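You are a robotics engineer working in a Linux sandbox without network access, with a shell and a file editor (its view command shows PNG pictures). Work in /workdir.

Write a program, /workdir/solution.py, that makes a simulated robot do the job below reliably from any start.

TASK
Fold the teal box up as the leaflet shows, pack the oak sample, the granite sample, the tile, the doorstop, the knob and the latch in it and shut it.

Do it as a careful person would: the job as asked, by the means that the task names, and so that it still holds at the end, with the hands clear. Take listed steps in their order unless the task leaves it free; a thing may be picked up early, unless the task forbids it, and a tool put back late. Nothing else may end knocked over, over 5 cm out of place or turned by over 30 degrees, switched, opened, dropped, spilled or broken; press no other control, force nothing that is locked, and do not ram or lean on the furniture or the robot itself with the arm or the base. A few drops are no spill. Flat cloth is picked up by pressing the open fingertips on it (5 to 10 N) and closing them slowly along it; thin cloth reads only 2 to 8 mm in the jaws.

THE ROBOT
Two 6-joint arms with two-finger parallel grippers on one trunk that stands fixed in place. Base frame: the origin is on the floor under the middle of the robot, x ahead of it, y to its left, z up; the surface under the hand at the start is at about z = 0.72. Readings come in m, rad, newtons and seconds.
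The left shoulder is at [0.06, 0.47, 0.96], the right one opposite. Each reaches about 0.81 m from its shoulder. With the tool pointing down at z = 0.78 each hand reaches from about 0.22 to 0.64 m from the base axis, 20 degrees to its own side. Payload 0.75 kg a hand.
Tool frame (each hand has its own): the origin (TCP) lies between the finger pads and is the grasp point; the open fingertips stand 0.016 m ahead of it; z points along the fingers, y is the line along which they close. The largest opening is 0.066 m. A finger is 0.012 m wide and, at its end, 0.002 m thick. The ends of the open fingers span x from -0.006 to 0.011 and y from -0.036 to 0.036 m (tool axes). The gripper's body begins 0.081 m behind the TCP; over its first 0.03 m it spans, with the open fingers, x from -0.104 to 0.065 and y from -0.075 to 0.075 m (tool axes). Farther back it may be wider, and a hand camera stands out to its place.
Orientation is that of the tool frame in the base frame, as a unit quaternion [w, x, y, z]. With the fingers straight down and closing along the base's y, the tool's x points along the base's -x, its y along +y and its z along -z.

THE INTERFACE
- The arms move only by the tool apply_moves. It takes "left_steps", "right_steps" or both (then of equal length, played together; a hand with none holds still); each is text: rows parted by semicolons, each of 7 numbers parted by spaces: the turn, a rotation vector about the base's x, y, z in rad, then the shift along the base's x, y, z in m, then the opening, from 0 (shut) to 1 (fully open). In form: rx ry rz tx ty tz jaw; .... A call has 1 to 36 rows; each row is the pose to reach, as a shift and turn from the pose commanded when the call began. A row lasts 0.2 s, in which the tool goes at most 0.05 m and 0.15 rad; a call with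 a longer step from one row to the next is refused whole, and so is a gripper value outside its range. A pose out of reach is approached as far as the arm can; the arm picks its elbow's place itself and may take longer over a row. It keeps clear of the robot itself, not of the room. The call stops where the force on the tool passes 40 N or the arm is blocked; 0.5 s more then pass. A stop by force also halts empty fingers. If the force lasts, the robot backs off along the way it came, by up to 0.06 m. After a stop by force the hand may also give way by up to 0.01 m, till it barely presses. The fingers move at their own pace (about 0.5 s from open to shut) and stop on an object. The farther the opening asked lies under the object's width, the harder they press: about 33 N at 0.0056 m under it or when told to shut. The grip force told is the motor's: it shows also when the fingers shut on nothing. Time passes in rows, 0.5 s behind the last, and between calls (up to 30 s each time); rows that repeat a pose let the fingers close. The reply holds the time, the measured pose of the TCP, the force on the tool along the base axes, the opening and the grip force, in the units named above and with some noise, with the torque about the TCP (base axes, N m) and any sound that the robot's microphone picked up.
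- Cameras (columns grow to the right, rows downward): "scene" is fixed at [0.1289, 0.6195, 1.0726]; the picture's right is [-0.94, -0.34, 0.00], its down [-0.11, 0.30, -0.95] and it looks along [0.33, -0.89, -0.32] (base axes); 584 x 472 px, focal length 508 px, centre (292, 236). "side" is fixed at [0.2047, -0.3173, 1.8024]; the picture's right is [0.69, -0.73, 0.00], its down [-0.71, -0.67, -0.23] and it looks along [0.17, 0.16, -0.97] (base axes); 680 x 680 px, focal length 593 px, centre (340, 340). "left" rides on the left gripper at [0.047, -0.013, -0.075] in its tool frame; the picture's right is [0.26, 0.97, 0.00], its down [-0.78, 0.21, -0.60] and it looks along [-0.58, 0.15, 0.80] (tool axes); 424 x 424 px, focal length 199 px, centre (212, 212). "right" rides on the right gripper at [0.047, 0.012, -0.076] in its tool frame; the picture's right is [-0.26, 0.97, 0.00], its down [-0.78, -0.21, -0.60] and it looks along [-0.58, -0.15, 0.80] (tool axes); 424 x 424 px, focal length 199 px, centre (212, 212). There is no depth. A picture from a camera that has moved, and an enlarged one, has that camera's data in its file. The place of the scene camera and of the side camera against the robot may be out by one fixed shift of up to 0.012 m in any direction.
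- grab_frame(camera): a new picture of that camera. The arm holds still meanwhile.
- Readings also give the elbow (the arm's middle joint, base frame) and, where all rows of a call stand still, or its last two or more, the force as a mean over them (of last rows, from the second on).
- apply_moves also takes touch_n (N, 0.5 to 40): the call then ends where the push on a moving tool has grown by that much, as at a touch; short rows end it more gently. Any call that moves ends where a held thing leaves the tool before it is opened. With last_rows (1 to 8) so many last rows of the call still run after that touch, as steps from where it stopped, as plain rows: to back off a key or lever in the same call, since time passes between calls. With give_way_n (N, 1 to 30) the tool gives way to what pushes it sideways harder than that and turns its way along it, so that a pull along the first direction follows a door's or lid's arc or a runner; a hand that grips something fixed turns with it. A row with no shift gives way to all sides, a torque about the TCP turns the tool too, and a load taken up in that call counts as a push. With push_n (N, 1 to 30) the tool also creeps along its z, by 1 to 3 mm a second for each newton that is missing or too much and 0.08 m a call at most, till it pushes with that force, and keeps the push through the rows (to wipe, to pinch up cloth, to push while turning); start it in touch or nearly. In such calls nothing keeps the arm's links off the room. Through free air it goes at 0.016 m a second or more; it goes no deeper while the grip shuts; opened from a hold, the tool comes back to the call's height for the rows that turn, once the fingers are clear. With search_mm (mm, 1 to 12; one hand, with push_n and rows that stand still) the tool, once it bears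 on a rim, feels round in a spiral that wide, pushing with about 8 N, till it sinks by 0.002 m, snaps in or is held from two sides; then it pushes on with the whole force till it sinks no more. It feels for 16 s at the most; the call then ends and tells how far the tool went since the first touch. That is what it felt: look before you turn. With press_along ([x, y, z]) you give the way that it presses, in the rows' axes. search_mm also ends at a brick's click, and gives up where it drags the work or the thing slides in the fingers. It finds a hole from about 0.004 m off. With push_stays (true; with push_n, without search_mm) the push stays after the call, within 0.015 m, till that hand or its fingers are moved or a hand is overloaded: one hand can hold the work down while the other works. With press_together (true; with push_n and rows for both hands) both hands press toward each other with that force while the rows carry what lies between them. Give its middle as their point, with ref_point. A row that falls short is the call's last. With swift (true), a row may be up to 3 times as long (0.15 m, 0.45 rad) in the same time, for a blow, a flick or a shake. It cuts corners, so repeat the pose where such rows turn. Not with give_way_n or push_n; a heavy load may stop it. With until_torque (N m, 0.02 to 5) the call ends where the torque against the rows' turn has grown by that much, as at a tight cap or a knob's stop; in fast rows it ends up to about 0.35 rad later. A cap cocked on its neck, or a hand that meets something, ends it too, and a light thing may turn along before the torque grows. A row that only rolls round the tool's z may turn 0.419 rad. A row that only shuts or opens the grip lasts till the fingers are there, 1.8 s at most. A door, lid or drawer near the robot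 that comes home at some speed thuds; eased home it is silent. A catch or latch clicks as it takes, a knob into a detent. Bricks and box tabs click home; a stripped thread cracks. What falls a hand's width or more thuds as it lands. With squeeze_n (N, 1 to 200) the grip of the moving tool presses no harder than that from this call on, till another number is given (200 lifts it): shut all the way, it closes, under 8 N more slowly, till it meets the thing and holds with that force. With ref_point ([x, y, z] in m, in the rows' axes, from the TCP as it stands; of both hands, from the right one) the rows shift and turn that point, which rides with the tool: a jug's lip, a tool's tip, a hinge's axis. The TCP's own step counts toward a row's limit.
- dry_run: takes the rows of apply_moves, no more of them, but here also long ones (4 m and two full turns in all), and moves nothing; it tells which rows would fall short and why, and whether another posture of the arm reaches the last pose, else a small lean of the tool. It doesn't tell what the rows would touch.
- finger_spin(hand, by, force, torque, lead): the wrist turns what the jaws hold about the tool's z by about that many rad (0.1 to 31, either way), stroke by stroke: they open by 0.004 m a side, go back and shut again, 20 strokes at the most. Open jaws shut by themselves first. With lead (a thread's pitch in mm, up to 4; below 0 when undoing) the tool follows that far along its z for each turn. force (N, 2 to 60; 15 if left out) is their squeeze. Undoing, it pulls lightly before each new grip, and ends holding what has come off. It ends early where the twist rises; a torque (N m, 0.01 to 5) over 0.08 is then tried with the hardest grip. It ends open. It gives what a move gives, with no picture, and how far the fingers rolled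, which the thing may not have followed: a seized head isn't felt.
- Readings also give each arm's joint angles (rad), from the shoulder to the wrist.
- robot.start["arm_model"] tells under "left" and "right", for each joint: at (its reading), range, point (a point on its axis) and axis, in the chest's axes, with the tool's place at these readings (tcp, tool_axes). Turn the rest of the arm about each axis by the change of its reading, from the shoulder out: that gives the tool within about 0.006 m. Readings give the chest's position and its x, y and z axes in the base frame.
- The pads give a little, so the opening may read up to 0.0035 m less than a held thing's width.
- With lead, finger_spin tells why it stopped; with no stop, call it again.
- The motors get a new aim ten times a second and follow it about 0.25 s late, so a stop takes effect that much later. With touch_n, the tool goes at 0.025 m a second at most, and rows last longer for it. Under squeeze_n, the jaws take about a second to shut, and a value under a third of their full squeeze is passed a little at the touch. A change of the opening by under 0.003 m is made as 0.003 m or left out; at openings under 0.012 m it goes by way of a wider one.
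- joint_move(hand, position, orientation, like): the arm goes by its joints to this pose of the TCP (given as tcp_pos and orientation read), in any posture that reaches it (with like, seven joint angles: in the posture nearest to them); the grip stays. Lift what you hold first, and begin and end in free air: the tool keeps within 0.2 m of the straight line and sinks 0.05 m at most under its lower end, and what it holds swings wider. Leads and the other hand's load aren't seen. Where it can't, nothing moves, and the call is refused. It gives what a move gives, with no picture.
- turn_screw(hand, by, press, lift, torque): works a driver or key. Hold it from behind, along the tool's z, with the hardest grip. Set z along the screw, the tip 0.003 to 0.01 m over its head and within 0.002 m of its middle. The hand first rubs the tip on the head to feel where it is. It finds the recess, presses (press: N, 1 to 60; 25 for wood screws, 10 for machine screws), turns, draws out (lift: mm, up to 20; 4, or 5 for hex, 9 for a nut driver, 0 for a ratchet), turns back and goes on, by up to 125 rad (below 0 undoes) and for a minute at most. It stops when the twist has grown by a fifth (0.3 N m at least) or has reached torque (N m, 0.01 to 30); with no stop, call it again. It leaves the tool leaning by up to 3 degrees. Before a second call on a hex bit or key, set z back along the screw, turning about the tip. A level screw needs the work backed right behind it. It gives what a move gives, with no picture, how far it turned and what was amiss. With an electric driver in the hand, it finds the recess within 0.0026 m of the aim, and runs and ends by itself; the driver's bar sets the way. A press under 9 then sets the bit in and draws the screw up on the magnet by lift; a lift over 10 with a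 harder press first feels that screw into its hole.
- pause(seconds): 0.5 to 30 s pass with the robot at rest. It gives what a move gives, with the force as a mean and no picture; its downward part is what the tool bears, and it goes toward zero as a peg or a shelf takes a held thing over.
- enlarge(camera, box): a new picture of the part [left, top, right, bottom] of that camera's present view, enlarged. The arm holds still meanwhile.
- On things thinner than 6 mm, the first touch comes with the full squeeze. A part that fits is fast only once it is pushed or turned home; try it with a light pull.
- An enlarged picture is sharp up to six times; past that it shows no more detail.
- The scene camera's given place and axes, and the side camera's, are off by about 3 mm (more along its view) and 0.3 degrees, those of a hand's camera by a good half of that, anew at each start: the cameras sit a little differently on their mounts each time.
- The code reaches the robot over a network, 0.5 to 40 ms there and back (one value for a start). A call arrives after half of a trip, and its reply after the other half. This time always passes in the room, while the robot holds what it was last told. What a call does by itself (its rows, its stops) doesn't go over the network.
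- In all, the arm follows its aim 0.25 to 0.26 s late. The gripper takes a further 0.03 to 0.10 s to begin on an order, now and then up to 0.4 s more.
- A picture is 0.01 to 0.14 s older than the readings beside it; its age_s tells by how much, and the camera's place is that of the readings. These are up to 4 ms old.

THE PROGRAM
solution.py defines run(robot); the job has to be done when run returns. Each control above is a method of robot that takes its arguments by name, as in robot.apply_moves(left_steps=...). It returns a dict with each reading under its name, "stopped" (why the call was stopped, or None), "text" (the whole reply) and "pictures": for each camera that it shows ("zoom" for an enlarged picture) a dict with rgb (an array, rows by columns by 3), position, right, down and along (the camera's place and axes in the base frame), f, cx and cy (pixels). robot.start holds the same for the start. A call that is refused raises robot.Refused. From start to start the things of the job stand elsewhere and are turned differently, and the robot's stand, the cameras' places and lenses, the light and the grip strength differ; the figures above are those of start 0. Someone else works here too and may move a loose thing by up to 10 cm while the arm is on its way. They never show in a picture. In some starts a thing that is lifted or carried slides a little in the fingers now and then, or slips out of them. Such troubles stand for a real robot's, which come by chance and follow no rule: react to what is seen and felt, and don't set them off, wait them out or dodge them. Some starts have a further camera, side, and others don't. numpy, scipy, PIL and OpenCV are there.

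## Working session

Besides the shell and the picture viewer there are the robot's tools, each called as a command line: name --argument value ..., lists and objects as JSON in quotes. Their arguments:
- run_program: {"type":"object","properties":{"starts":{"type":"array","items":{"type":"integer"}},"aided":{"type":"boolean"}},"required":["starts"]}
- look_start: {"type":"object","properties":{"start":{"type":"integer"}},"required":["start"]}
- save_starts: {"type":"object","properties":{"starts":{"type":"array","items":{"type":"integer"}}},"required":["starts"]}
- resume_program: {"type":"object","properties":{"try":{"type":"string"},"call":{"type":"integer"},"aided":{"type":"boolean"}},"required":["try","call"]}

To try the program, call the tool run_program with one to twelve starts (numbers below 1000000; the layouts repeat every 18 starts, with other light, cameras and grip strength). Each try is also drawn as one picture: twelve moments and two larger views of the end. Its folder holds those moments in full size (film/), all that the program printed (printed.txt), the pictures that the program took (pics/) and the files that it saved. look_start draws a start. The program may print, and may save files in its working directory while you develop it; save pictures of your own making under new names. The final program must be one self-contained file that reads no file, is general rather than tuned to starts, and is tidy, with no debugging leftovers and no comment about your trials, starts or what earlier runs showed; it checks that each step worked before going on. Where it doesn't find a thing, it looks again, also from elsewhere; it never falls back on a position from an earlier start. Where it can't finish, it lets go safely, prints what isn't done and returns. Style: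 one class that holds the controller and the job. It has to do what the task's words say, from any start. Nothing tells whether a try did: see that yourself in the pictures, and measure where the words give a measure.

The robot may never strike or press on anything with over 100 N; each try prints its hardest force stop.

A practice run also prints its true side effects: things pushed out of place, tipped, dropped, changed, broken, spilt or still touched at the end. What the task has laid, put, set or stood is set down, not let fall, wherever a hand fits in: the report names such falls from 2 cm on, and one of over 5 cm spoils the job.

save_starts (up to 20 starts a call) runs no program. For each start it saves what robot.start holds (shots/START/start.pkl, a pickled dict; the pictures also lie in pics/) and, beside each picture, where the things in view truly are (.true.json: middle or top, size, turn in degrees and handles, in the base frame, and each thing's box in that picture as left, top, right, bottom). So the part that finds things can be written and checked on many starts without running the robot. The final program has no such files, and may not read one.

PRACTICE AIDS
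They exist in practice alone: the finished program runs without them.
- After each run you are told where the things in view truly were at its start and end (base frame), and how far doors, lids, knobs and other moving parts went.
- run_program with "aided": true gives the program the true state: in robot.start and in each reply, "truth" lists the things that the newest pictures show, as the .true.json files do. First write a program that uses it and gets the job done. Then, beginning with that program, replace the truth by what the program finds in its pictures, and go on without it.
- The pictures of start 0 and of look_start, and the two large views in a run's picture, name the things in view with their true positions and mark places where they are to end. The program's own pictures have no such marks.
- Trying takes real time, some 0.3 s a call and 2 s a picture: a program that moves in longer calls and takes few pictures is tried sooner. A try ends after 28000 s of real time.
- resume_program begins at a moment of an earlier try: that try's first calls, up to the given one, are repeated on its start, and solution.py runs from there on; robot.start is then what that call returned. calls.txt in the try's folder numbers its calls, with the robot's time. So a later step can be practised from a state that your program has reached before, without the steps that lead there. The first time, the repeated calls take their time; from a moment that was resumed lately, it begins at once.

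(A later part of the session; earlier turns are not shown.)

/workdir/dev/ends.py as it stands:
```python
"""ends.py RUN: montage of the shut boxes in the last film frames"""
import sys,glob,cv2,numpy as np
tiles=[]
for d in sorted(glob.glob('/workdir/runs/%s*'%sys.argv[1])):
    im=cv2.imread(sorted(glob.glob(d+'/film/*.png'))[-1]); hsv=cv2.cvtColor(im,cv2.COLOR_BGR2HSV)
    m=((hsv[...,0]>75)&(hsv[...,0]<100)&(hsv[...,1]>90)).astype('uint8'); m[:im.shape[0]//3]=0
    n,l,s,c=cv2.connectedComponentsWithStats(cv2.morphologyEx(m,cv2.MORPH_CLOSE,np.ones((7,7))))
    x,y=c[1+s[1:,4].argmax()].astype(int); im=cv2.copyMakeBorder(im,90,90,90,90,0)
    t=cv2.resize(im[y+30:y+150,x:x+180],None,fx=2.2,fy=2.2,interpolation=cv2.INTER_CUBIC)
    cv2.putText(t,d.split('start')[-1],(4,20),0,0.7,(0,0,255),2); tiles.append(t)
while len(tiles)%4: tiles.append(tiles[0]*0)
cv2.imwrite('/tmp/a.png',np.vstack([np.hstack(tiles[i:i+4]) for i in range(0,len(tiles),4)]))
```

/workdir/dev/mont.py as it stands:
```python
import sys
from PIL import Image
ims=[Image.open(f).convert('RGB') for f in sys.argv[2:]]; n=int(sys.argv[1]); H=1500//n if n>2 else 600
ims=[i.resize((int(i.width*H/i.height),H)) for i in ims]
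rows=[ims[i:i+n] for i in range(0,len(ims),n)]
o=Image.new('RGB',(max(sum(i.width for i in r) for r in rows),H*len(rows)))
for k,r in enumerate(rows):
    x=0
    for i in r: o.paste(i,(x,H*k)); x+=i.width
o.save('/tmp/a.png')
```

View /tmp/a.png

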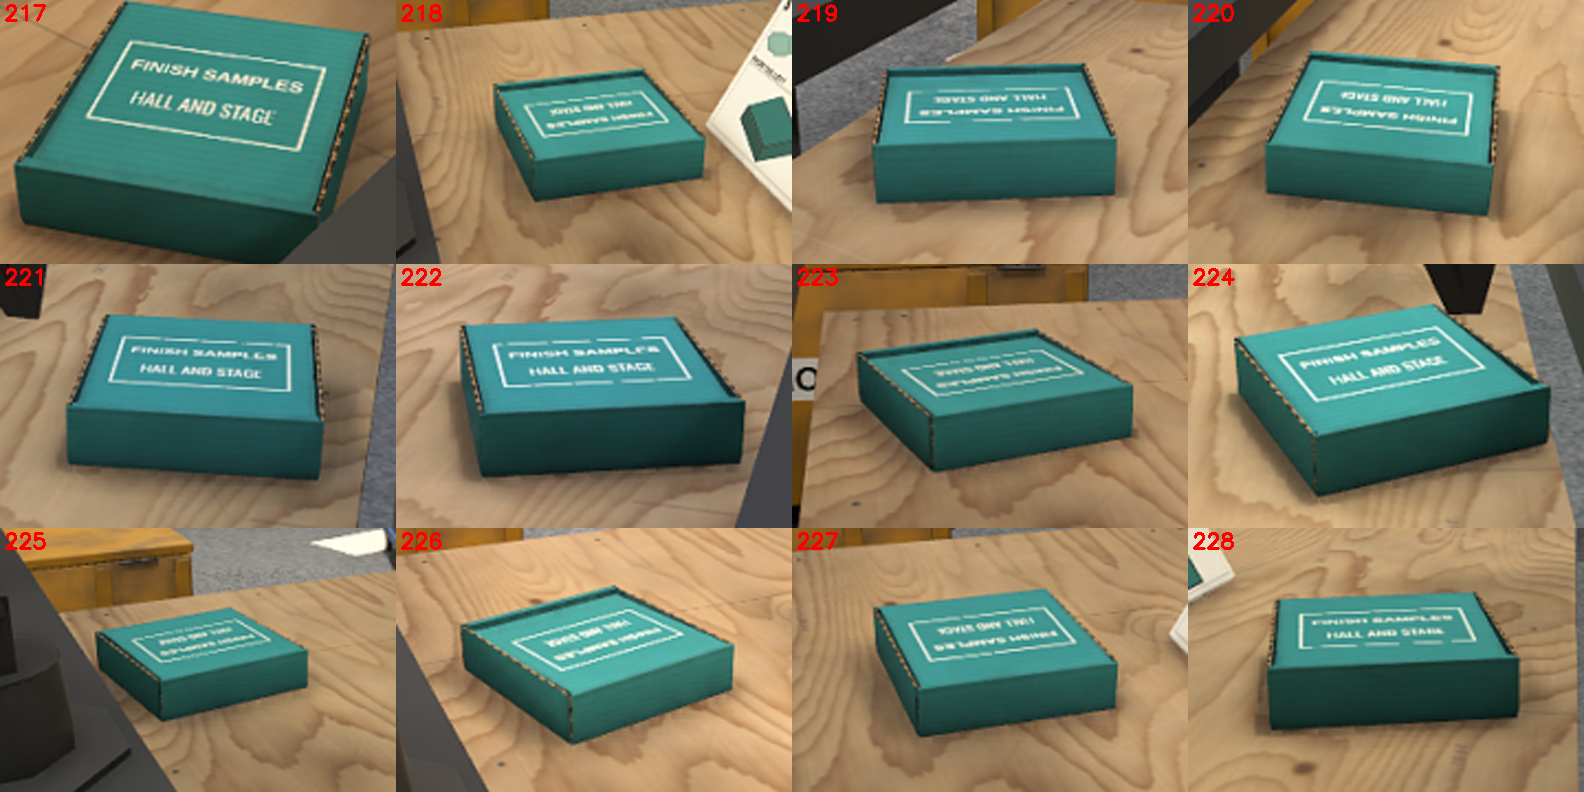

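run_program --starts '[229,230,231,232,233,234,243,249,250,252]'

```text
start 229: the program ran to its end; ended at 1357 s after 700 calls; force stops 0; side effects: none; picture: runs/125_start229/film.png
truly, at the start (base frame, m): teal box middle [0.326, -0.14, 0.721], turned 173.0 degrees; oak sample middle [0.314, 0.245, 0.729], turned -37.0 degrees; teal box inside top [0.326, -0.141, 0.723], turned 173.0 degrees; granite sample middle [0.413, 0.164, 0.729], turned 97.0 degrees; tile middle [0.571, 0.258, 0.729], turned 13.0 degrees; doorstop middle [0.332, 0.104, 0.731], turned -41.0 degrees; knob middle [0.638, 0.171, 0.731], turned -11.0 degrees; latch middle [0.508, 0.18, 0.73], turned -174.0 degrees; teal box front wall middle [0.341, -0.014, 0.721], turned to -0.0 degrees (shut 90.0, open 0.0); teal box wall top middle [0.344, 0.014, 0.721], turned to -0.0 degrees (shut 90.0, open 0.0); teal box right front ear middle [0.221, 0.001, 0.721], turned to -0.0 degrees (shut 90.0, open 0.0); teal box inner wall middle [0.347, 0.041, 0.721], turned to 0.0 degrees (shut 90.0, open 0.0); teal box right side middle [0.206, -0.125, 0.721], turned to 0.0 degrees (shut 90.0, open 0.0); teal box left front ear middle [0.461, -0.027, 0.721], turned to -0.0 degrees (shut 90.0, open 0.0); teal box left side middle [0.446, -0.154, 0.721], turned to 0.0 degrees (shut 90.0, open 0.0); teal box back wall middle [0.311, -0.265, 0.721], turned to -0.0 degrees (shut 90.0, open 0.0)
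truly, at the end (base frame, m): teal box middle [0.346, -0.098, 0.721], turned -172.0 degrees; oak sample middle [0.306, -0.161, 0.732], turned 97.0 degrees; teal box inside top [0.346, -0.1, 0.723], turned -172.0 degrees; granite sample middle [0.389, -0.047, 0.732], turned 98.0 degrees; tile middle [0.292, -0.06, 0.732], turned 98.0 degrees; doorstop middle [0.408, -0.149, 0.734], turned -172.0 degrees; knob middle [0.403, -0.104, 0.734], turned -5.0 degrees; latch middle [0.348, -0.107, 0.733], turned 98.0 degrees; teal box right back ear middle [0.292, -0.205, 0.746], turned to 89.6 degrees (shut 90.0, open 0.0); teal box back wall middle [0.361, -0.199, 0.746], turned to 89.6 degrees (shut 90.0, open 0.0); teal box left back ear middle [0.429, -0.185, 0.746], turned to 89.6 degrees (shut 90.0, open 0.0); teal box lid middle [0.347, -0.103, 0.767], turned to 92.4 degrees (shut 90.0, open 0.0); teal box right lid wing middle [0.255, -0.114, 0.748], turned to 90.2 degrees (shut 90.0, open 0.0); teal box right side middle [0.25, -0.112, 0.746], turned to 89.4 degrees (shut 90.0, open 0.0)
truly, parts that move: teal box front wall turns from 90 (shut) to 0 (open) degrees: -0 at the start, -1.5 to 90.5 on the way, 89.4 at the end; teal box wall top turns from 90 (shut) to 0 (open) degrees: -0 at the start, -0.2 to 106.1 on the way, 90.4 at the end; teal box right front ear turns from 90 (shut) to 0 (open) degrees: -0 at the start, -5.5 to 157.5 on the way, 89.6 at the end; teal box inner wall turns from 90 (shut) to 0 (open) degrees: 0 at the start, 0 to 108.9 on the way, 88.8 at the end; teal box right side turns from 90 (shut) to 0 (open) degrees: 0 at the start, -0.1 to 138.2 on the way, 89.4 at the end; teal box left front ear turns from 90 (shut) to 0 (open) degrees: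 -0 at the start, -7.7 to 157.8 on the way, 89.6 at the end; teal box left side turns from 90 (shut) to 0 (open) degrees: 0 at the start, -0.3 to 139.6 on the way, 89.2 at the end; teal box back wall turns from 90 (shut) to 0 (open) degrees: -0 at the start, -0.6 to 89.6 on the way, 89.6 at the end
tip ear did not work: stopped in row 3 (right hand): the held thing left the tool; the commanded pose is now the measured one
The box is folded, packed and shut.

start 230: the program ran to its end; ended at 1475 s after 779 calls; force stops 0; side effects: none; picture: runs/125_start230/film.png
truly, at the start (base frame, m): teal box middle [0.434, -0.181, 0.721], turned 165.0 degrees; oak sample middle [0.413, 0.267, 0.729], turned -163.0 degrees; teal box inside top [0.433, -0.183, 0.723], turned 165.0 degrees; granite sample middle [0.392, 0.109, 0.729], turned -40.0 degrees; tile middle [0.658, 0.203, 0.729], turned -133.0 degrees; doorstop middle [0.255, 0.069, 0.731], turned -8.0 degrees; knob middle [0.419, 0.196, 0.731], turned -73.0 degrees; latch middle [0.272, 0.233, 0.73], turned 16.0 degrees; teal box right side middle [0.316, -0.15, 0.721], turned to 0.0 degrees (shut 90.0, open 0.0); teal box right front ear middle [0.349, -0.027, 0.721], turned to -0.0 degrees (shut 90.0, open 0.0); teal box front wall middle [0.466, -0.059, 0.721], turned to -0.0 degrees (shut 90.0, open 0.0); teal box wall top middle [0.473, -0.032, 0.721], turned to -0.0 degrees (shut 90.0, open 0.0); teal box right back ear middle [0.285, -0.272, 0.721], turned to 0.0 degrees (shut 90.0, open 0.0); teal box inner wall middle [0.48, -0.006, 0.721], turned to 0.0 degrees (shut 90.0, open 0.0); teal box back wall middle [0.401, -0.303, 0.721], turned to -0.0 degrees (shut 90.0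, open 0.0); teal box left side middle [0.551, -0.212, 0.721], turned to 0.0 degrees (shut 90.0, open 0.0)
truly, at the end (base frame, m): teal box middle [0.341, -0.103, 0.721], turned -172.0 degrees; oak sample middle [0.384, -0.052, 0.732], turned 97.0 degrees; teal box inside top [0.341, -0.105, 0.723], turned -172.0 degrees; granite sample middle [0.283, -0.063, 0.732], turned -83.0 degrees; tile middle [0.307, -0.167, 0.732], turned 99.0 degrees; doorstop middle [0.398, -0.156, 0.734], turned 89.0 degrees; knob middle [0.392, -0.109, 0.734], turned 56.0 degrees; latch middle [0.346, -0.112, 0.733], turned 101.0 degrees; teal box right back ear middle [0.286, -0.21, 0.746], turned to 89.4 degrees (shut 90.0, open 0.0); teal box back wall middle [0.355, -0.205, 0.746], turned to 87.3 degrees (shut 90.0, open 0.0); teal box left back ear middle [0.423, -0.192, 0.746], turned to 89.4 degrees (shut 90.0, open 0.0); teal box lid middle [0.342, -0.11, 0.772], turned to 91.7 degrees (shut 90.0, open 0.0); teal box right lid wing middle [0.25, -0.119, 0.753], turned to 88.6 degrees (shut 90.0, open 0.0); teal box right side middle [0.245, -0.116, 0.746], turned to 89.4 degrees (shut 90.0, open 0.0)
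truly, parts that move: teal box right side turns from 90 (shut) to 0 (open) degrees: 0 at the start, -0.1 to 138.6 on the way, 89.4 at the end; teal box right front ear turns from 90 (shut) to 0 (open) degrees: -0 at the start, -6.2 to 156.6 on the way, 89.6 at the end; teal box front wall turns from 90 (shut) to 0 (open) degrees: -0 at the start, -1.2 to 90.6 on the way, 89.4 at the end; teal box wall top turns from 90 (shut) to 0 (open) degrees: -0 at the start, -0.1 to 101.2 on the way, 89 at the end; teal box right back ear turns from 90 (shut) to 0 (open) degrees: 0 at the start, -6.8 to 157.9 on the way, 89.4 at the end; teal box inner wall turns from 90 (shut) to 0 (open) degrees: 0 at the start, 0 to 108.9 on the way, 90.1 at the end; teal box back wall turns from 90 (shut) to 0 (open) degrees: -0 at the start, -0.6 to 87.3 on the way, 87.3 at the end; teal box left side turns from 90 (shut) to 0 (open) degrees: 0 at the start, -0.1 to 139.6 on the way, 89.1 at the end
tip ear did not work: stopped in row 3 (right hand): the held thing left the tool; the commanded pose is now the measured one
pack did not work: the left hand holds 0.0 mm
The box is folded, packed and shut.

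start 231: the program ran to its end; ended at 1502 s after 773 calls; force stops 0; side effects: none; picture: runs/125_start231/film.png
truly, at the start (base frame, m): teal box middle [0.31, -0.242, 0.721], turned 179.0 degrees; oak sample middle [0.21, 0.167, 0.729], turned 132.0 degrees; teal box inside top [0.31, -0.243, 0.723], turned 179.0 degrees; granite sample middle [0.458, 0.076, 0.729], turned -84.0 degrees; tile middle [0.44, -0.022, 0.729], turned -170.0 degrees; doorstop middle [0.232, 0.008, 0.731], turned -86.0 degrees; knob middle [0.569, 0.003, 0.731], turned -165.0 degrees; latch middle [0.503, -0.203, 0.73], turned 68.0 degrees; teal box left side middle [0.431, -0.244, 0.721], turned to 0.0 degrees (shut 90.0, open 0.0); teal box back wall middle [0.307, -0.368, 0.721], turned to -0.0 degrees (shut 90.0, open 0.0); teal box left back ear middle [0.428, -0.37, 0.721], turned to 0.0 degrees (shut 90.0, open 0.0); teal box front wall middle [0.312, -0.116, 0.721], turned to -0.0 degrees (shut 90.0, open 0.0); teal box left front ear middle [0.434, -0.117, 0.721], turned to -0.0 degrees (shut 90.0, open 0.0); teal box right side middle [0.189, -0.239, 0.721], turned to 0.0 degrees (shut 90.0, open 0.0); teal box inner wall middle [0.314, -0.06, 0.721], turned to 0.0 degrees (shut 90.0, open 0.0); teal box wall top middle [0.313, -0.088, 0.721], turned to -0.0 degrees (shut 90.0, open 0.0)
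truly, at the end (base frame, m): teal box middle [0.391, -0.12, 0.721], turned -161.0 degrees; oak sample middle [0.42, -0.059, 0.732], turned -72.0 degrees; teal box inside top [0.391, -0.122, 0.723], turned -161.0 degrees; granite sample middle [0.36, -0.188, 0.732], turned 109.0 degrees; tile middle [0.33, -0.094, 0.732], turned 109.0 degrees; doorstop middle [0.457, -0.161, 0.734], turned 53.0 degrees; knob middle [0.445, -0.12, 0.734], turned -116.0 degrees; latch middle [0.391, -0.129, 0.733], turned 109.0 degrees; teal box right back ear middle [0.356, -0.235, 0.746], turned to 89.6 degrees (shut 90.0, open 0.0); teal box back wall middle [0.423, -0.216, 0.746], turned to 90.0 degrees (shut 90.0, open 0.0); teal box right lid wing middle [0.304, -0.152, 0.748], turned to 89.9 degrees (shut 90.0, open 0.0); teal box right side middle [0.299, -0.151, 0.746], turned to 89.4 degrees (shut 90.0, open 0.0); teal box lid middle [0.392, -0.125, 0.767], turned to 92.0 degrees (shut 90.0, open 0.0); teal box left back ear middle [0.488, -0.191, 0.746], turned to 89.6 degrees (shut 90.0, open 0.0)
truly, parts that move: teal box left side turns from 90 (shut) to 0 (open) degrees: 0 at the start, -0.2 to 139 on the way, 89.2 at the end; teal box back wall turns from 90 (shut) to 0 (open) degrees: -0 at the start, -0.6 to 90 on the way, 90 at the end; teal box left back ear turns from 90 (shut) to 0 (open) degrees: 0 at the start, -6.8 to 158.4 on the way, 89.6 at the end; teal box front wall turns from 90 (shut) to 0 (open) degrees: -0 at the start, -3.7 to 90.5 on the way, 89.4 at the end; teal box left front ear turns from 90 (shut) to 0 (open) degrees: -0 at the start, -7.3 to 157.5 on the way, 89.6 at the end; teal box right side turns from 90 (shut) to 0 (open) degrees: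 0 at the start, 0 to 138.3 on the way, 89.4 at the end; teal box inner wall turns from 90 (shut) to 0 (open) degrees: 0 at the start, 0 to 108.8 on the way, 89.3 at the end; teal box wall top turns from 90 (shut) to 0 (open) degrees: -0 at the start, -0.2 to 106.9 on the way, 89.8 at the end
curl rim did not work: the box is not where it was
The box is folded, packed and shut.

start 232: the program ran to its end; ended at 1511 s after 775 calls; force stops 0; side effects: none; picture: runs/125_start232/film.png
truly, at the start (base frame, m): teal box middle [0.396, -0.306, 0.721], turned -173.0 degrees; oak sample middle [0.448, 0.24, 0.729], turned -105.0 degrees; teal box inside top [0.396, -0.308, 0.723], turned -173.0 degrees; granite sample middle [0.538, 0.023, 0.729], turned 152.0 degrees; tile middle [0.602, 0.108, 0.729], turned 159.0 degrees; doorstop middle [0.269, 0.156, 0.731], turned -161.0 degrees; knob middle [0.438, 0.008, 0.731], turned 64.0 degrees; latch middle [0.454, 0.1, 0.73], turned -173.0 degrees; teal box front wall middle [0.382, -0.181, 0.721], turned to -0.0 degrees (shut 90.0, open 0.0); teal box wall top middle [0.378, -0.153, 0.721], turned to -0.0 degrees (shut 90.0, open 0.0); teal box inner wall middle [0.375, -0.126, 0.721], turned to 0.0 degrees (shut 90.0, open 0.0); teal box left front ear middle [0.502, -0.166, 0.721], turned to -0.0 degrees (shut 90.0, open 0.0); teal box left side middle [0.516, -0.292, 0.721], turned to 0.0 degrees (shut 90.0, open 0.0); teal box right front ear middle [0.261, -0.193, 0.721], turned to -0.0 degrees (shut 90.0, open 0.0); teal box right side middle [0.276, -0.32, 0.721], turned to 0.0 degrees (shut 90.0, open 0.0); teal box back wall middle [0.41, -0.432, 0.721], turned to -0.0 degrees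 (shut 90.0, open 0.0)
truly, at the end (base frame, m): teal box middle [0.345, -0.1, 0.721], turned -172.0 degrees; oak sample middle [0.388, -0.049, 0.732], turned 97.0 degrees; teal box inside top [0.346, -0.102, 0.723], turned -172.0 degrees; granite sample middle [0.29, -0.066, 0.732], turned -82.0 degrees; tile middle [0.304, -0.162, 0.732], turned 96.0 degrees; doorstop middle [0.406, -0.153, 0.734], turned -32.0 degrees; knob middle [0.4, -0.109, 0.734], turned 142.0 degrees; latch middle [0.347, -0.107, 0.733], turned 99.0 degrees; teal box right back ear middle [0.29, -0.206, 0.746], turned to 89.7 degrees (shut 90.0, open 0.0); teal box back wall middle [0.359, -0.201, 0.746], turned to 90.1 degrees (shut 90.0, open 0.0); teal box left back ear middle [0.427, -0.188, 0.746], turned to 89.7 degrees (shut 90.0, open 0.0); teal box lid middle [0.346, -0.105, 0.767], turned to 91.9 degrees (shut 90.0, open 0.0); teal box right lid wing middle [0.254, -0.114, 0.748], turned to 89.4 degrees (shut 90.0, open 0.0); teal box right side middle [0.249, -0.113, 0.746], turned to 89.4 degrees (shut 90.0, open 0.0)
truly, parts that move: teal box front wall turns from 90 (shut) to 0 (open) degrees: -0 at the start, -0.4 to 91.1 on the way, 89.4 at the end; teal box wall top turns from 90 (shut) to 0 (open) degrees: -0 at the start, -0.2 to 101.8 on the way, 88.4 at the end; teal box inner wall turns from 90 (shut) to 0 (open) degrees: 0 at the start, 0 to 109.1 on the way, 90.8 at the end; teal box left front ear turns from 90 (shut) to 0 (open) degrees: -0 at the start, -9.7 to 158.3 on the way, 89.6 at the end; teal box left side turns from 90 (shut) to 0 (open) degrees: 0 at the start, -0.2 to 139.9 on the way, 89 at the end; teal box right front ear turns from 90 (shut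) to 0 (open) degrees: -0 at the start, -5.5 to 158.2 on the way, 89.6 at the end; teal box right side turns from 90 (shut) to 0 (open) degrees: 0 at the start, -0.1 to 138.1 on the way, 89.4 at the end; teal box back wall turns from 90 (shut) to 0 (open) degrees: -0 at the start, -0.8 to 90.1 on the way, 90.1 at the end
pack did not work: it found no way there; nothing moved
The box is folded, packed and shut.

start 233: the program ran to its end; ended at 1458 s after 766 calls; force stops 0; side effects: none; picture: runs/125_start233/film.png
truly, at the start (base frame, m): teal box middle [0.519, -0.284, 0.721], turned 178.0 degrees; oak sample middle [0.415, -0.027, 0.729], turned 165.0 degrees; teal box inside top [0.519, -0.286, 0.723], turned 178.0 degrees; granite sample middle [0.42, 0.156, 0.729], turned -56.0 degrees; tile middle [0.591, 0.223, 0.729], turned 135.0 degrees; doorstop middle [0.422, 0.05, 0.731], turned 51.0 degrees; knob middle [0.64, 0.118, 0.731], turned 144.0 degrees; latch middle [0.532, 0.132, 0.73], turned -165.0 degrees; teal box right front ear middle [0.403, -0.151, 0.721], turned to -0.0 degrees (shut 90.0, open 0.0); teal box right side middle [0.398, -0.279, 0.721], turned to 0.0 degrees (shut 90.0, open 0.0); teal box wall top middle [0.525, -0.13, 0.721], turned to 0.0 degrees (shut 90.0, open 0.0); teal box inner wall middle [0.526, -0.102, 0.721], turned to 0.0 degrees (shut 90.0, open 0.0); teal box front wall middle [0.524, -0.158, 0.721], turned to 0.0 degrees (shut 90.0, open 0.0); teal box right back ear middle [0.393, -0.404, 0.722], turned to 0.0 degrees (shut 90.0, open 0.0); teal box left front ear middle [0.645, -0.162, 0.722], turned to 0.0 degrees (shut 90.0, open 0.0)
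truly, at the end (base frame, m): teal box middle [0.405, -0.16, 0.721], turned -178.0 degrees; oak sample middle [0.452, -0.117, 0.732], turned 92.0 degrees; teal box inside top [0.405, -0.162, 0.723], turned -178.0 degrees; granite sample middle [0.356, -0.217, 0.732], turned 93.0 degrees; tile middle [0.35, -0.119, 0.732], turned 93.0 degrees; doorstop middle [0.458, -0.221, 0.734], turned 133.0 degrees; knob middle [0.457, -0.17, 0.734], turned 97.0 degrees; latch middle [0.404, -0.168, 0.733], turned 92.0 degrees; teal box right back ear middle [0.339, -0.261, 0.746], turned to 89.4 degrees (shut 90.0, open 0.0); teal box back wall middle [0.408, -0.263, 0.746], turned to 87.3 degrees (shut 90.0, open 0.0); teal box left back ear middle [0.477, -0.257, 0.746], turned to 89.4 degrees (shut 90.0, open 0.0); teal box lid middle [0.405, -0.168, 0.773], turned to 91.2 degrees (shut 90.0, open 0.0); teal box right lid wing middle [0.313, -0.167, 0.754], turned to 88.8 degrees (shut 90.0, open 0.0); teal box right side middle [0.308, -0.164, 0.746], turned to 89.4 degrees (shut 90.0, open 0.0); teal box left lid wing middle [0.497, -0.161, 0.754], turned to 88.6 degrees (shut 90.0, open 0.0); teal box left side middle [0.501, -0.157, 0.746], turned to 89.4 degrees (shut 90.0, open 0.0)
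truly, parts that move: teal box right front ear turns from 90 (shut) to 0 (open) degrees: -0 at the start, -6.3 to 156.9 on the way, 89.6 at the end; teal box right side turns from 90 (shut) to 0 (open) degrees: 0 at the start, -0.3 to 138.5 on the way, 89.4 at the end; teal box wall top turns from 90 (shut) to 0 (open) degrees: 0 at the start, -0.2 to 101.6 on the way, 88.1 at the end; teal box inner wall turns from 90 (shut) to 0 (open) degrees: 0 at the start, 0 to 109 on the way, 91 at the end; teal box front wall turns from 90 (shut) to 0 (open) degrees: 0 at the start, -0.7 to 90.5 on the way, 89.4 at the end; teal box right back ear turns from 90 (shut) to 0 (open) degrees: 0 at the start, -6.2 to 157.1 on the way, 89.4 at the end; teal box left front ear turns from 90 (shut) to 0 (open) degrees: 0 at the start, -6.8 to 158 on the way, 89.6 at the end; teal box back wall turns from 90 (shut) to 0 (open) degrees: -0 at the start, -0.3 to 87.3 on the way, 87.3 at the end
The box is folded, packed and shut.

start 234: the program ran to its end; ended at 1433 s after 720 calls; force stops 0; side effects: none; picture: runs/125_start234/film.png
truly, at the start (base frame, m): teal box middle [0.379, -0.295, 0.721], turned 168.0 degrees; oak sample middle [0.353, 0.124, 0.729], turned -48.0 degrees; teal box inside top [0.378, -0.296, 0.723], turned 168.0 degrees; granite sample middle [0.447, 0.144, 0.729], turned -120.0 degrees; tile middle [0.473, 0.002, 0.729], turned -15.0 degrees; doorstop middle [0.322, -0.051, 0.731], turned 122.0 degrees; knob middle [0.556, -0.05, 0.731], turned 93.0 degrees; latch middle [0.618, 0.115, 0.73], turned -141.0 degrees; teal box front wall middle [0.405, -0.171, 0.721], turned to -0.0 degrees (shut 90.0, open 0.0); teal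 box wall top middle [0.411, -0.144, 0.721], turned to -0.0 degrees (shut 90.0, open 0.0); teal box inner wall middle [0.417, -0.117, 0.721], turned to 0.0 degrees (shut 90.0, open 0.0); teal box right front ear middle [0.287, -0.145, 0.721], turned to -0.0 degrees (shut 90.0, open 0.0); teal box left front ear middle [0.524, -0.196, 0.721], turned to -0.0 degrees (shut 90.0, open 0.0); teal box right side middle [0.26, -0.269, 0.721], turned to 0.0 degrees (shut 90.0, open 0.0); teal box left side middle [0.497, -0.32, 0.721], turned to 0.0 degrees (shut 90.0, open 0.0); teal box back wall middle [0.352, -0.418, 0.721], turned to -0.0 degrees (shut 90.0, open 0.0)
truly, at the end (base frame, m): teal box middle [0.361, -0.102, 0.721], turned -163.0 degrees; oak sample middle [0.394, -0.045, 0.732], turned 107.0 degrees; teal box inside top [0.361, -0.104, 0.723], turned -163.0 degrees; granite sample middle [0.299, -0.076, 0.732], turned 107.0 degrees; tile middle [0.328, -0.17, 0.732], turned -72.0 degrees; doorstop middle [0.431, -0.144, 0.734], turned -140.0 degrees; knob middle [0.415, -0.105, 0.734], turned 132.0 degrees; latch middle [0.364, -0.111, 0.733], turned 108.0 degrees; teal box right back ear middle [0.324, -0.217, 0.746], turned to 89.7 degrees (shut 90.0, open 0.0); teal box back wall middle [0.391, -0.199, 0.746], turned to 90.1 degrees (shut 90.0, open 0.0); teal box left back ear middle [0.456, -0.176, 0.746], turned to 89.6 degrees (shut 90.0, open 0.0); teal box right lid wing middle [0.273, -0.132, 0.748], turned to 89.5 degrees (shut 90.0, open 0.0); teal box right side middle [0.268, -0.131, 0.746], turned to 89.4 degrees (shut 90.0, open 0.0); teal box lid middle [0.362, -0.107, 0.767], turned to 91.9 degrees (shut 90.0, open 0.0)
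truly, parts that move: teal box front wall turns from 90 (shut) to 0 (open) degrees: -0 at the start, -1.3 to 90.6 on the way, 89.4 at the end; teal box wall top turns from 90 (shut) to 0 (open) degrees: -0 at the start, -0.1 to 104 on the way, 89.3 at the end; teal box inner wall turns from 90 (shut) to 0 (open) degrees: 0 at the start, 0 to 108.8 on the way, 89.9 at the end; teal box right front ear turns from 90 (shut) to 0 (open) degrees: -0 at the start, -6.7 to 158.3 on the way, 89.6 at the end; teal box left front ear turns from 90 (shut) to 0 (open) degrees: -0 at the start, -9.6 to 159.3 on the way, 89.6 at the end; teal box right side turns from 90 (shut) to 0 (open) degrees: 0 at the start, -0.6 to 138.7 on the way, 89.4 at the end; teal box left side turns from 90 (shut) to 0 (open) degrees: 0 at the start, -0.6 to 139.8 on the way, 89.1 at the end; teal box back wall turns from 90 (shut) to 0 (open) degrees: -0 at the start, -1.1 to 90.1 on the way, 90.1 at the end
The box is folded, packed and shut.

start 243: the program ran to its end; ended at 1410 s after 726 calls; force stops 0; side effects: none; picture: runs/125_start243/film.png
truly, at the start (base frame, m): teal box middle [0.384, -0.353, 0.721], turned -151.0 degrees; oak sample middle [0.293, 0.035, 0.729], turned 102.0 degrees; teal box inside top [0.385, -0.355, 0.723], turned -151.0 degrees; granite sample middle [0.595, -0.075, 0.729], turned 37.0 degrees; tile middle [0.54, 0.15, 0.729], turned -178.0 degrees; doorstop middle [0.435, -0.013, 0.731], turned 130.0 degrees; knob middle [0.291, 0.142, 0.731], turned 3.0 degrees; latch middle [0.59, 0.037, 0.73], turned 172.0 degrees; teal box left front ear middle [0.428, -0.183, 0.721], turned to -0.0 degrees (shut 90.0, open 0.0);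 teal box left side middle [0.49, -0.295, 0.721], turned to 0.0 degrees (shut 90.0, open 0.0); teal box front wall middle [0.323, -0.243, 0.721], turned to -0.0 degrees (shut 90.0, open 0.0); teal box wall top middle [0.309, -0.219, 0.721], turned to -0.0 degrees (shut 90.0, open 0.0); teal box inner wall middle [0.296, -0.195, 0.721], turned to 0.0 degrees (shut 90.0, open 0.0); teal box left back ear middle [0.551, -0.404, 0.721], turned to 0.0 degrees (shut 90.0, open 0.0); teal box back wall middle [0.446, -0.464, 0.721], turned to -0.0 degrees (shut 90.0, open 0.0); teal box right front ear middle [0.216, -0.301, 0.721], turned to -0.0 degrees (shut 90.0, open 0.0)
truly, at the end (base frame, m): teal box middle [0.345, -0.097, 0.721], turned -172.0 degrees; oak sample middle [0.386, -0.044, 0.732], turned 98.0 degrees; teal box inside top [0.345, -0.098, 0.723], turned -172.0 degrees; granite sample middle [0.306, -0.165, 0.732], turned 99.0 degrees; tile middle [0.289, -0.061, 0.732], turned 98.0 degrees; knob middle [0.401, -0.104, 0.734], turned 131.0 degrees; latch middle [0.346, -0.095, 0.733], turned 98.0 degrees; teal box right back ear middle [0.29, -0.204, 0.746], turned to 89.6 degrees (shut 90.0, open 0.0); teal box back wall middle [0.359, -0.197, 0.746], turned to 90.0 degrees (shut 90.0, open 0.0); teal box left back ear middle [0.427, -0.184, 0.746], turned to 89.6 degrees (shut 90.0, open 0.0); teal box lid middle [0.345, -0.102, 0.767], turned to 92.0 degrees (shut 90.0, open 0.0); teal box right lid wing middle [0.254, -0.112, 0.748], turned to 89.6 degrees (shut 90.0, open 0.0); teal box right side middle [0.249, -0.11, 0.746], turned to 89.4 degrees (shut 90.0, open 0.0)
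truly, parts that move: teal box left front ear turns from 90 (shut) to 0 (open) degrees: -0 at the start, -9.2 to 158 on the way, 89.6 at the end; teal box left side turns from 90 (shut) to 0 (open) degrees: 0 at the start, -0.1 to 139.7 on the way, 89.1 at the end; teal box front wall turns from 90 (shut) to 0 (open) degrees: -0 at the start, -0.9 to 90.5 on the way, 89.4 at the end; teal box wall top turns from 90 (shut) to 0 (open) degrees: -0 at the start, -0.2 to 101.1 on the way, 89 at the end; teal box inner wall turns from 90 (shut) to 0 (open) degrees: 0 at the start, 0 to 108.8 on the way, 90.1 at the end; teal box left back ear turns from 90 (shut) to 0 (open) degrees: 0 at the start, -8 to 158.8 on the way, 89.6 at the end; teal box back wall turns from 90 (shut) to 0 (open) degrees: -0 at the start, -0.7 to 90 on the way, 90 at the end; teal box right front ear turns from 90 (shut) to 0 (open) degrees: -0 at the start, -8 to 158.5 on the way, 89.6 at the end
The box is folded, packed and shut.

start 249: the program ran to its end; ended at 1560 s after 808 calls; force stops 0; side effects: none; picture: runs/125_start249/film.png
truly, at the start (base frame, m): teal box middle [0.31, -0.242, 0.721], turned 179.0 degrees; oak sample middle [0.21, 0.167, 0.729], turned 132.0 degrees; teal box inside top [0.31, -0.243, 0.723], turned 179.0 degrees; granite sample middle [0.458, 0.076, 0.729], turned -84.0 degrees; tile middle [0.44, -0.022, 0.729], turned -170.0 degrees; doorstop middle [0.232, 0.008, 0.731], turned -86.0 degrees; knob middle [0.569, 0.003, 0.731], turned -165.0 degrees; latch middle [0.503, -0.203, 0.73], turned 68.0 degrees; teal box left side middle [0.431, -0.244, 0.721], turned to 0.0 degrees (shut 90.0, open 0.0); teal box left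 front ear middle [0.434, -0.117, 0.721], turned to -0.0 degrees (shut 90.0, open 0.0); teal box front wall middle [0.312, -0.116, 0.721], turned to -0.0 degrees (shut 90.0, open 0.0); teal box left back ear middle [0.428, -0.37, 0.721], turned to 0.0 degrees (shut 90.0, open 0.0); teal box wall top middle [0.313, -0.088, 0.721], turned to -0.0 degrees (shut 90.0, open 0.0); teal box back wall middle [0.307, -0.368, 0.721], turned to -0.0 degrees (shut 90.0, open 0.0); teal box inner wall middle [0.314, -0.06, 0.721], turned to 0.0 degrees (shut 90.0, open 0.0); teal box right side middle [0.189, -0.239, 0.721], turned to 0.0 degrees (shut 90.0, open 0.0)
truly, at the end (base frame, m): teal box middle [0.37, -0.124, 0.721], turned -171.0 degrees; oak sample middle [0.331, -0.185, 0.732], turned -81.0 degrees; teal box inside top [0.37, -0.126, 0.723], turned -171.0 degrees; granite sample middle [0.31, -0.085, 0.732], turned 100.0 degrees; tile middle [0.408, -0.072, 0.732], turned 102.0 degrees; doorstop middle [0.435, -0.177, 0.734], turned 44.0 degrees; knob middle [0.424, -0.128, 0.734], turned -125.0 degrees; latch middle [0.373, -0.133, 0.733], turned 100.0 degrees; teal box right back ear middle [0.318, -0.232, 0.746], turned to 89.6 degrees (shut 90.0, open 0.0); teal box back wall middle [0.387, -0.224, 0.746], turned to 90.0 degrees (shut 90.0, open 0.0); teal box left back ear middle [0.454, -0.21, 0.746], turned to 89.6 degrees (shut 90.0, open 0.0); teal box right lid wing middle [0.279, -0.141, 0.748], turned to 89.2 degrees (shut 90.0, open 0.0); teal box lid middle [0.371, -0.129, 0.767], turned to 91.9 degrees (shut 90.0, open 0.0); teal box right side middle [0.274, -0.14, 0.746], turned to 89.4 degrees (shut 90.0, open 0.0)
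truly, parts that move: teal box left side turns from 90 (shut) to 0 (open) degrees: 0 at the start, 0 to 139.1 on the way, 89.2 at the end; teal box left front ear turns from 90 (shut) to 0 (open) degrees: -0 at the start, -7.4 to 158 on the way, 89.6 at the end; teal box front wall turns from 90 (shut) to 0 (open) degrees: -0 at the start, -1.9 to 90.5 on the way, 89.4 at the end; teal box left back ear turns from 90 (shut) to 0 (open) degrees: 0 at the start, -6.8 to 159 on the way, 89.6 at the end; teal box wall top turns from 90 (shut) to 0 (open) degrees: -0 at the start, -0.2 to 103.5 on the way, 89.6 at the end; teal box back wall turns from 90 (shut) to 0 (open) degrees: -0 at the start, -0.8 to 90 on the way, 90 at the end; teal box inner wall turns from 90 (shut) to 0 (open) degrees: 0 at the start, 0 to 108.9 on the way, 89.5 at the end; teal box right side turns from 90 (shut) to 0 (open) degrees: 0 at the start, -0.1 to 138.8 on the way, 89.4 at the end
turn ears did not work: the left hand holds 0.0 mm
The box is folded, packed and shut.

start 250: the program ran to its end; ended at 1439 s after 732 calls; force stops 0; side effects: none; picture: runs/125_start250/film.png
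truly, at the start (base frame, m): teal box middle [0.396, -0.306, 0.721], turned -173.0 degrees; oak sample middle [0.448, 0.24, 0.729], turned -105.0 degrees; teal box inside top [0.396, -0.308, 0.723], turned -173.0 degrees; granite sample middle [0.538, 0.023, 0.729], turned 152.0 degrees; tile middle [0.602, 0.108, 0.729], turned 159.0 degrees; doorstop middle [0.268, 0.157, 0.731], turned -161.0 degrees; knob middle [0.438, 0.008, 0.731], turned 64.0 degrees; latch middle [0.454, 0.1, 0.73], turned -173.0 degrees; teal box front wall middle [0.382, -0.18, 0.721], turned to -0.0 degrees (shut 90.0, open 0.0); teal box wall top middle [0.379, -0.153, 0.721], turned to -0.0 degrees (shut 90.0, open 0.0); teal box inner wall middle [0.375, -0.126, 0.721], turned to 0.0 degrees (shut 90.0, open 0.0); teal box left front ear middle [0.502, -0.165, 0.721], turned to -0.0 degrees (shut 90.0, open 0.0); teal box left side middle [0.517, -0.292, 0.721], turned to 0.0 degrees (shut 90.0, open 0.0); teal box right front ear middle [0.261, -0.193, 0.721], turned to -0.0 degrees (shut 90.0, open 0.0); teal box right side middle [0.276, -0.32, 0.721], turned to 0.0 degrees (shut 90.0, open 0.0); teal box back wall middle [0.411, -0.431, 0.721], turned to -0.0 degrees (shut 90.0, open 0.0)
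truly, at the end (base frame, m): teal box middle [0.344, -0.095, 0.721], turned -173.0 degrees; oak sample middle [0.391, -0.05, 0.732], turned 97.0 degrees; teal box inside top [0.344, -0.096, 0.723], turned -173.0 degrees; granite sample middle [0.293, -0.058, 0.732], turned 97.0 degrees; tile middle [0.304, -0.155, 0.732], turned 96.0 degrees; doorstop middle [0.405, -0.152, 0.734], turned -33.0 degrees; knob middle [0.398, -0.102, 0.734], turned 151.0 degrees; latch middle [0.348, -0.106, 0.733], turned 97.0 degrees; teal box right back ear middle [0.288, -0.201, 0.746], turned to 89.6 degrees (shut 90.0, open 0.0); teal box back wall middle [0.357, -0.196, 0.746], turned to 89.8 degrees (shut 90.0, open 0.0); teal box left back ear middle [0.425, -0.184, 0.746], turned to 89.6 degrees (shut 90.0, open 0.0); teal box lid middle [0.345, -0.1, 0.767], turned to 92.2 degrees (shut 90.0, open 0.0); teal box right lid wing middle [0.253, -0.109, 0.748], turned to 89.2 degrees (shut 90.0, open 0.0); teal box right side middle [0.248, -0.107, 0.746], turned to 89.4 degrees (shut 90.0, open 0.0)
truly, parts that move: teal box front wall turns from 90 (shut) to 0 (open) degrees: -0 at the start, -0.6 to 90.5 on the way, 89.4 at the end; teal box wall top turns from 90 (shut) to 0 (open) degrees: -0 at the start, -0.1 to 103.5 on the way, 89.3 at the end; teal box inner wall turns from 90 (shut) to 0 (open) degrees: 0 at the start, 0 to 109 on the way, 89.9 at the end; teal box left front ear turns from 90 (shut) to 0 (open) degrees: -0 at the start, -9.3 to 158.1 on the way, 89.6 at the end; teal box left side turns from 90 (shut) to 0 (open) degrees: 0 at the start, -0.2 to 139.7 on the way, 89.1 at the end; teal box right front ear turns from 90 (shut) to 0 (open) degrees: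 -0 at the start, -6.7 to 156.4 on the way, 89.6 at the end; teal box right side turns from 90 (shut) to 0 (open) degrees: 0 at the start, -0.4 to 138.7 on the way, 89.4 at the end; teal box back wall turns from 90 (shut) to 0 (open) degrees: -0 at the start, -1 to 89.8 on the way, 89.8 at the end
turn ears did not work: the box is not where it was
The box is folded, packed and shut.

start 252: the program ran to its end; ended at 1407 s after 732 calls; force stops 0; side effects: none; picture: runs/125_start252/film.png
truly, at the start (base frame, m): teal box middle [0.379, -0.295, 0.721], turned 168.0 degrees; oak sample middle [0.353, 0.124, 0.729], turned -48.0 degrees; teal box inside top [0.378, -0.296, 0.723], turned 168.0 degrees; granite sample middle [0.447, 0.144, 0.729], turned -120.0 degrees; tile middle [0.473, 0.002, 0.729], turned -15.0 degrees; doorstop middle [0.322, -0.051, 0.731], turned 122.0 degrees; knob middle [0.556, -0.05, 0.731], turned 93.0 degrees; latch middle [0.618, 0.115, 0.73], turned -141.0 degrees; teal box front wall middle [0.405, -0.171, 0.721], turned to -0.0 degrees (shut 90.0, open 0.0); teal box wall top middle [0.411, -0.144, 0.721], turned to -0.0 degrees (shut 90.0, open 0.0); teal box inner wall middle [0.417, -0.117, 0.721], turned to 0.0 degrees (shut 90.0, open 0.0); teal box right front ear middle [0.287, -0.145, 0.721], turned to -0.0 degrees (shut 90.0, open 0.0); teal box right side middle [0.26, -0.269, 0.721], turned to 0.0 degrees (shut 90.0, open 0.0); teal box left front ear middle [0.524, -0.196, 0.721], turned to -0.0 degrees (shut 90.0, open 0.0); teal box left side middle [0.497, -0.32, 0.721], turned to 0.0 degrees (shut 90.0, open 0.0); teal box back wall middle [0.352, -0.418, 0.721], turned to -0.0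 degrees (shut 90.0, open 0.0)
truly, at the end (base frame, m): teal box middle [0.341, -0.106, 0.721], turned -172.0 degrees; oak sample middle [0.3, -0.164, 0.732], turned 98.0 degrees; teal box inside top [0.342, -0.108, 0.723], turned -172.0 degrees; granite sample middle [0.384, -0.056, 0.732], turned -80.0 degrees; tile middle [0.286, -0.067, 0.732], turned -82.0 degrees; doorstop middle [0.403, -0.157, 0.734], turned 152.0 degrees; knob middle [0.395, -0.111, 0.734], turned 22.0 degrees; latch middle [0.345, -0.117, 0.733], turned -81.0 degrees; teal box right back ear middle [0.287, -0.213, 0.746], turned to 89.7 degrees (shut 90.0, open 0.0); teal box back wall middle [0.356, -0.206, 0.746], turned to 90.2 degrees (shut 90.0, open 0.0); teal box left back ear middle [0.424, -0.193, 0.746], turned to 89.7 degrees (shut 90.0, open 0.0); teal box lid middle [0.342, -0.111, 0.767], turned to 91.8 degrees (shut 90.0, open 0.0); teal box right lid wing middle [0.25, -0.121, 0.748], turned to 88.9 degrees (shut 90.0, open 0.0); teal box right side middle [0.246, -0.12, 0.746], turned to 89.4 degrees (shut 90.0, open 0.0)
truly, parts that move: teal box front wall turns from 90 (shut) to 0 (open) degrees: -0 at the start, -3.2 to 90.6 on the way, 89.4 at the end; teal box wall top turns from 90 (shut) to 0 (open) degrees: -0 at the start, -0.1 to 100 on the way, 89.3 at the end; teal box inner wall turns from 90 (shut) to 0 (open) degrees: 0 at the start, 0 to 108.9 on the way, 89.9 at the end; teal box right front ear turns from 90 (shut) to 0 (open) degrees: -0 at the start, -6.8 to 158.5 on the way, 89.6 at the end; teal box right side turns from 90 (shut) to 0 (open) degrees: 0 at the start, -0.2 to 138.8 on the way, 89.4 at the end; teal box left front ear turns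 from 90 (shut) to 0 (open) degrees: -0 at the start, -10.2 to 158.6 on the way, 89.6 at the end; teal box left side turns from 90 (shut) to 0 (open) degrees: 0 at the start, 0 to 140 on the way, 89.1 at the end; teal box back wall turns from 90 (shut) to 0 (open) degrees: -0 at the start, -0.4 to 90.2 on the way, 90.2 at the end
roll in did not work: the left hand holds 0.0 mm
The box is folded, packed and shut.
```

```bash
cd /workdir/dev; python3 ends.py 125; cp /tmp/a.png /tmp/ends125.png; F=$(ls ../runs/125_start243/pics/*_right.png | sort -V | tail -4); echo $F; python3 mont.py 4 $F; diff ../solution.py final_h.py && echo same; grep -n -E "truth|pickle|open\(|TEST|debug" ../solution.py; tail -5 ../solution.py
```

```text
../runs/125_start243/pics/750_right.png ../runs/125_start243/pics/754_right.png ../runs/125_start243/pics/756_right.png ../runs/125_start243/pics/777_right.png
same
                self.park(hand)


def run(robot):
    BoxPacker(robot).work()
```

View /tmp/a.png

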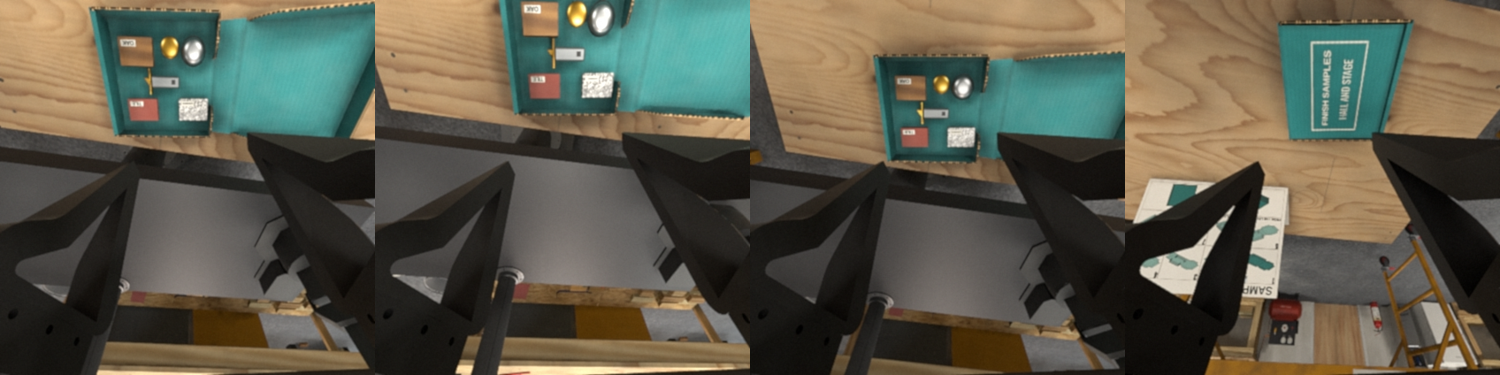

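View /tmp/ends125.png

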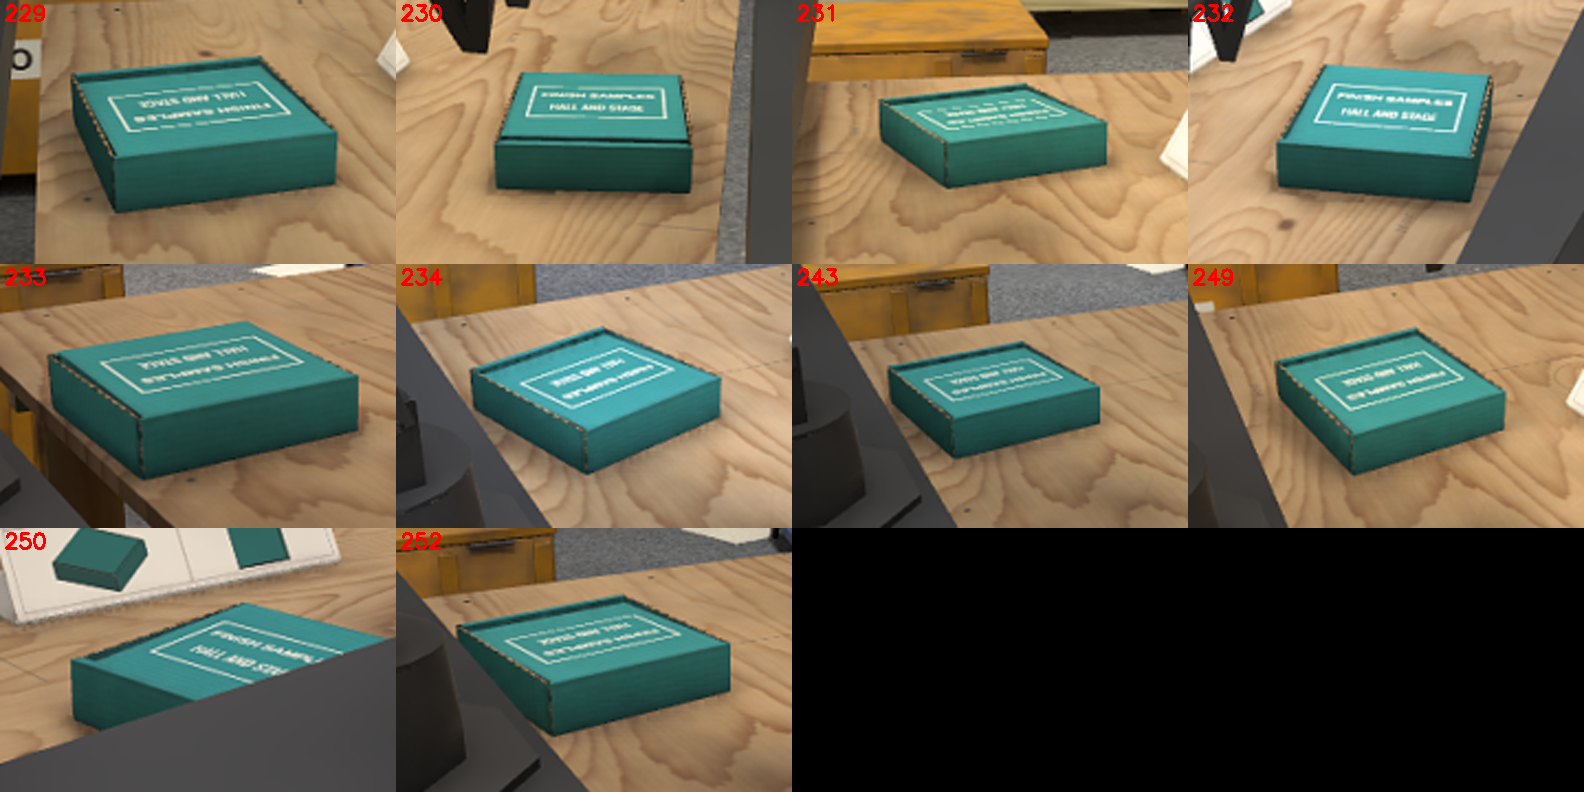

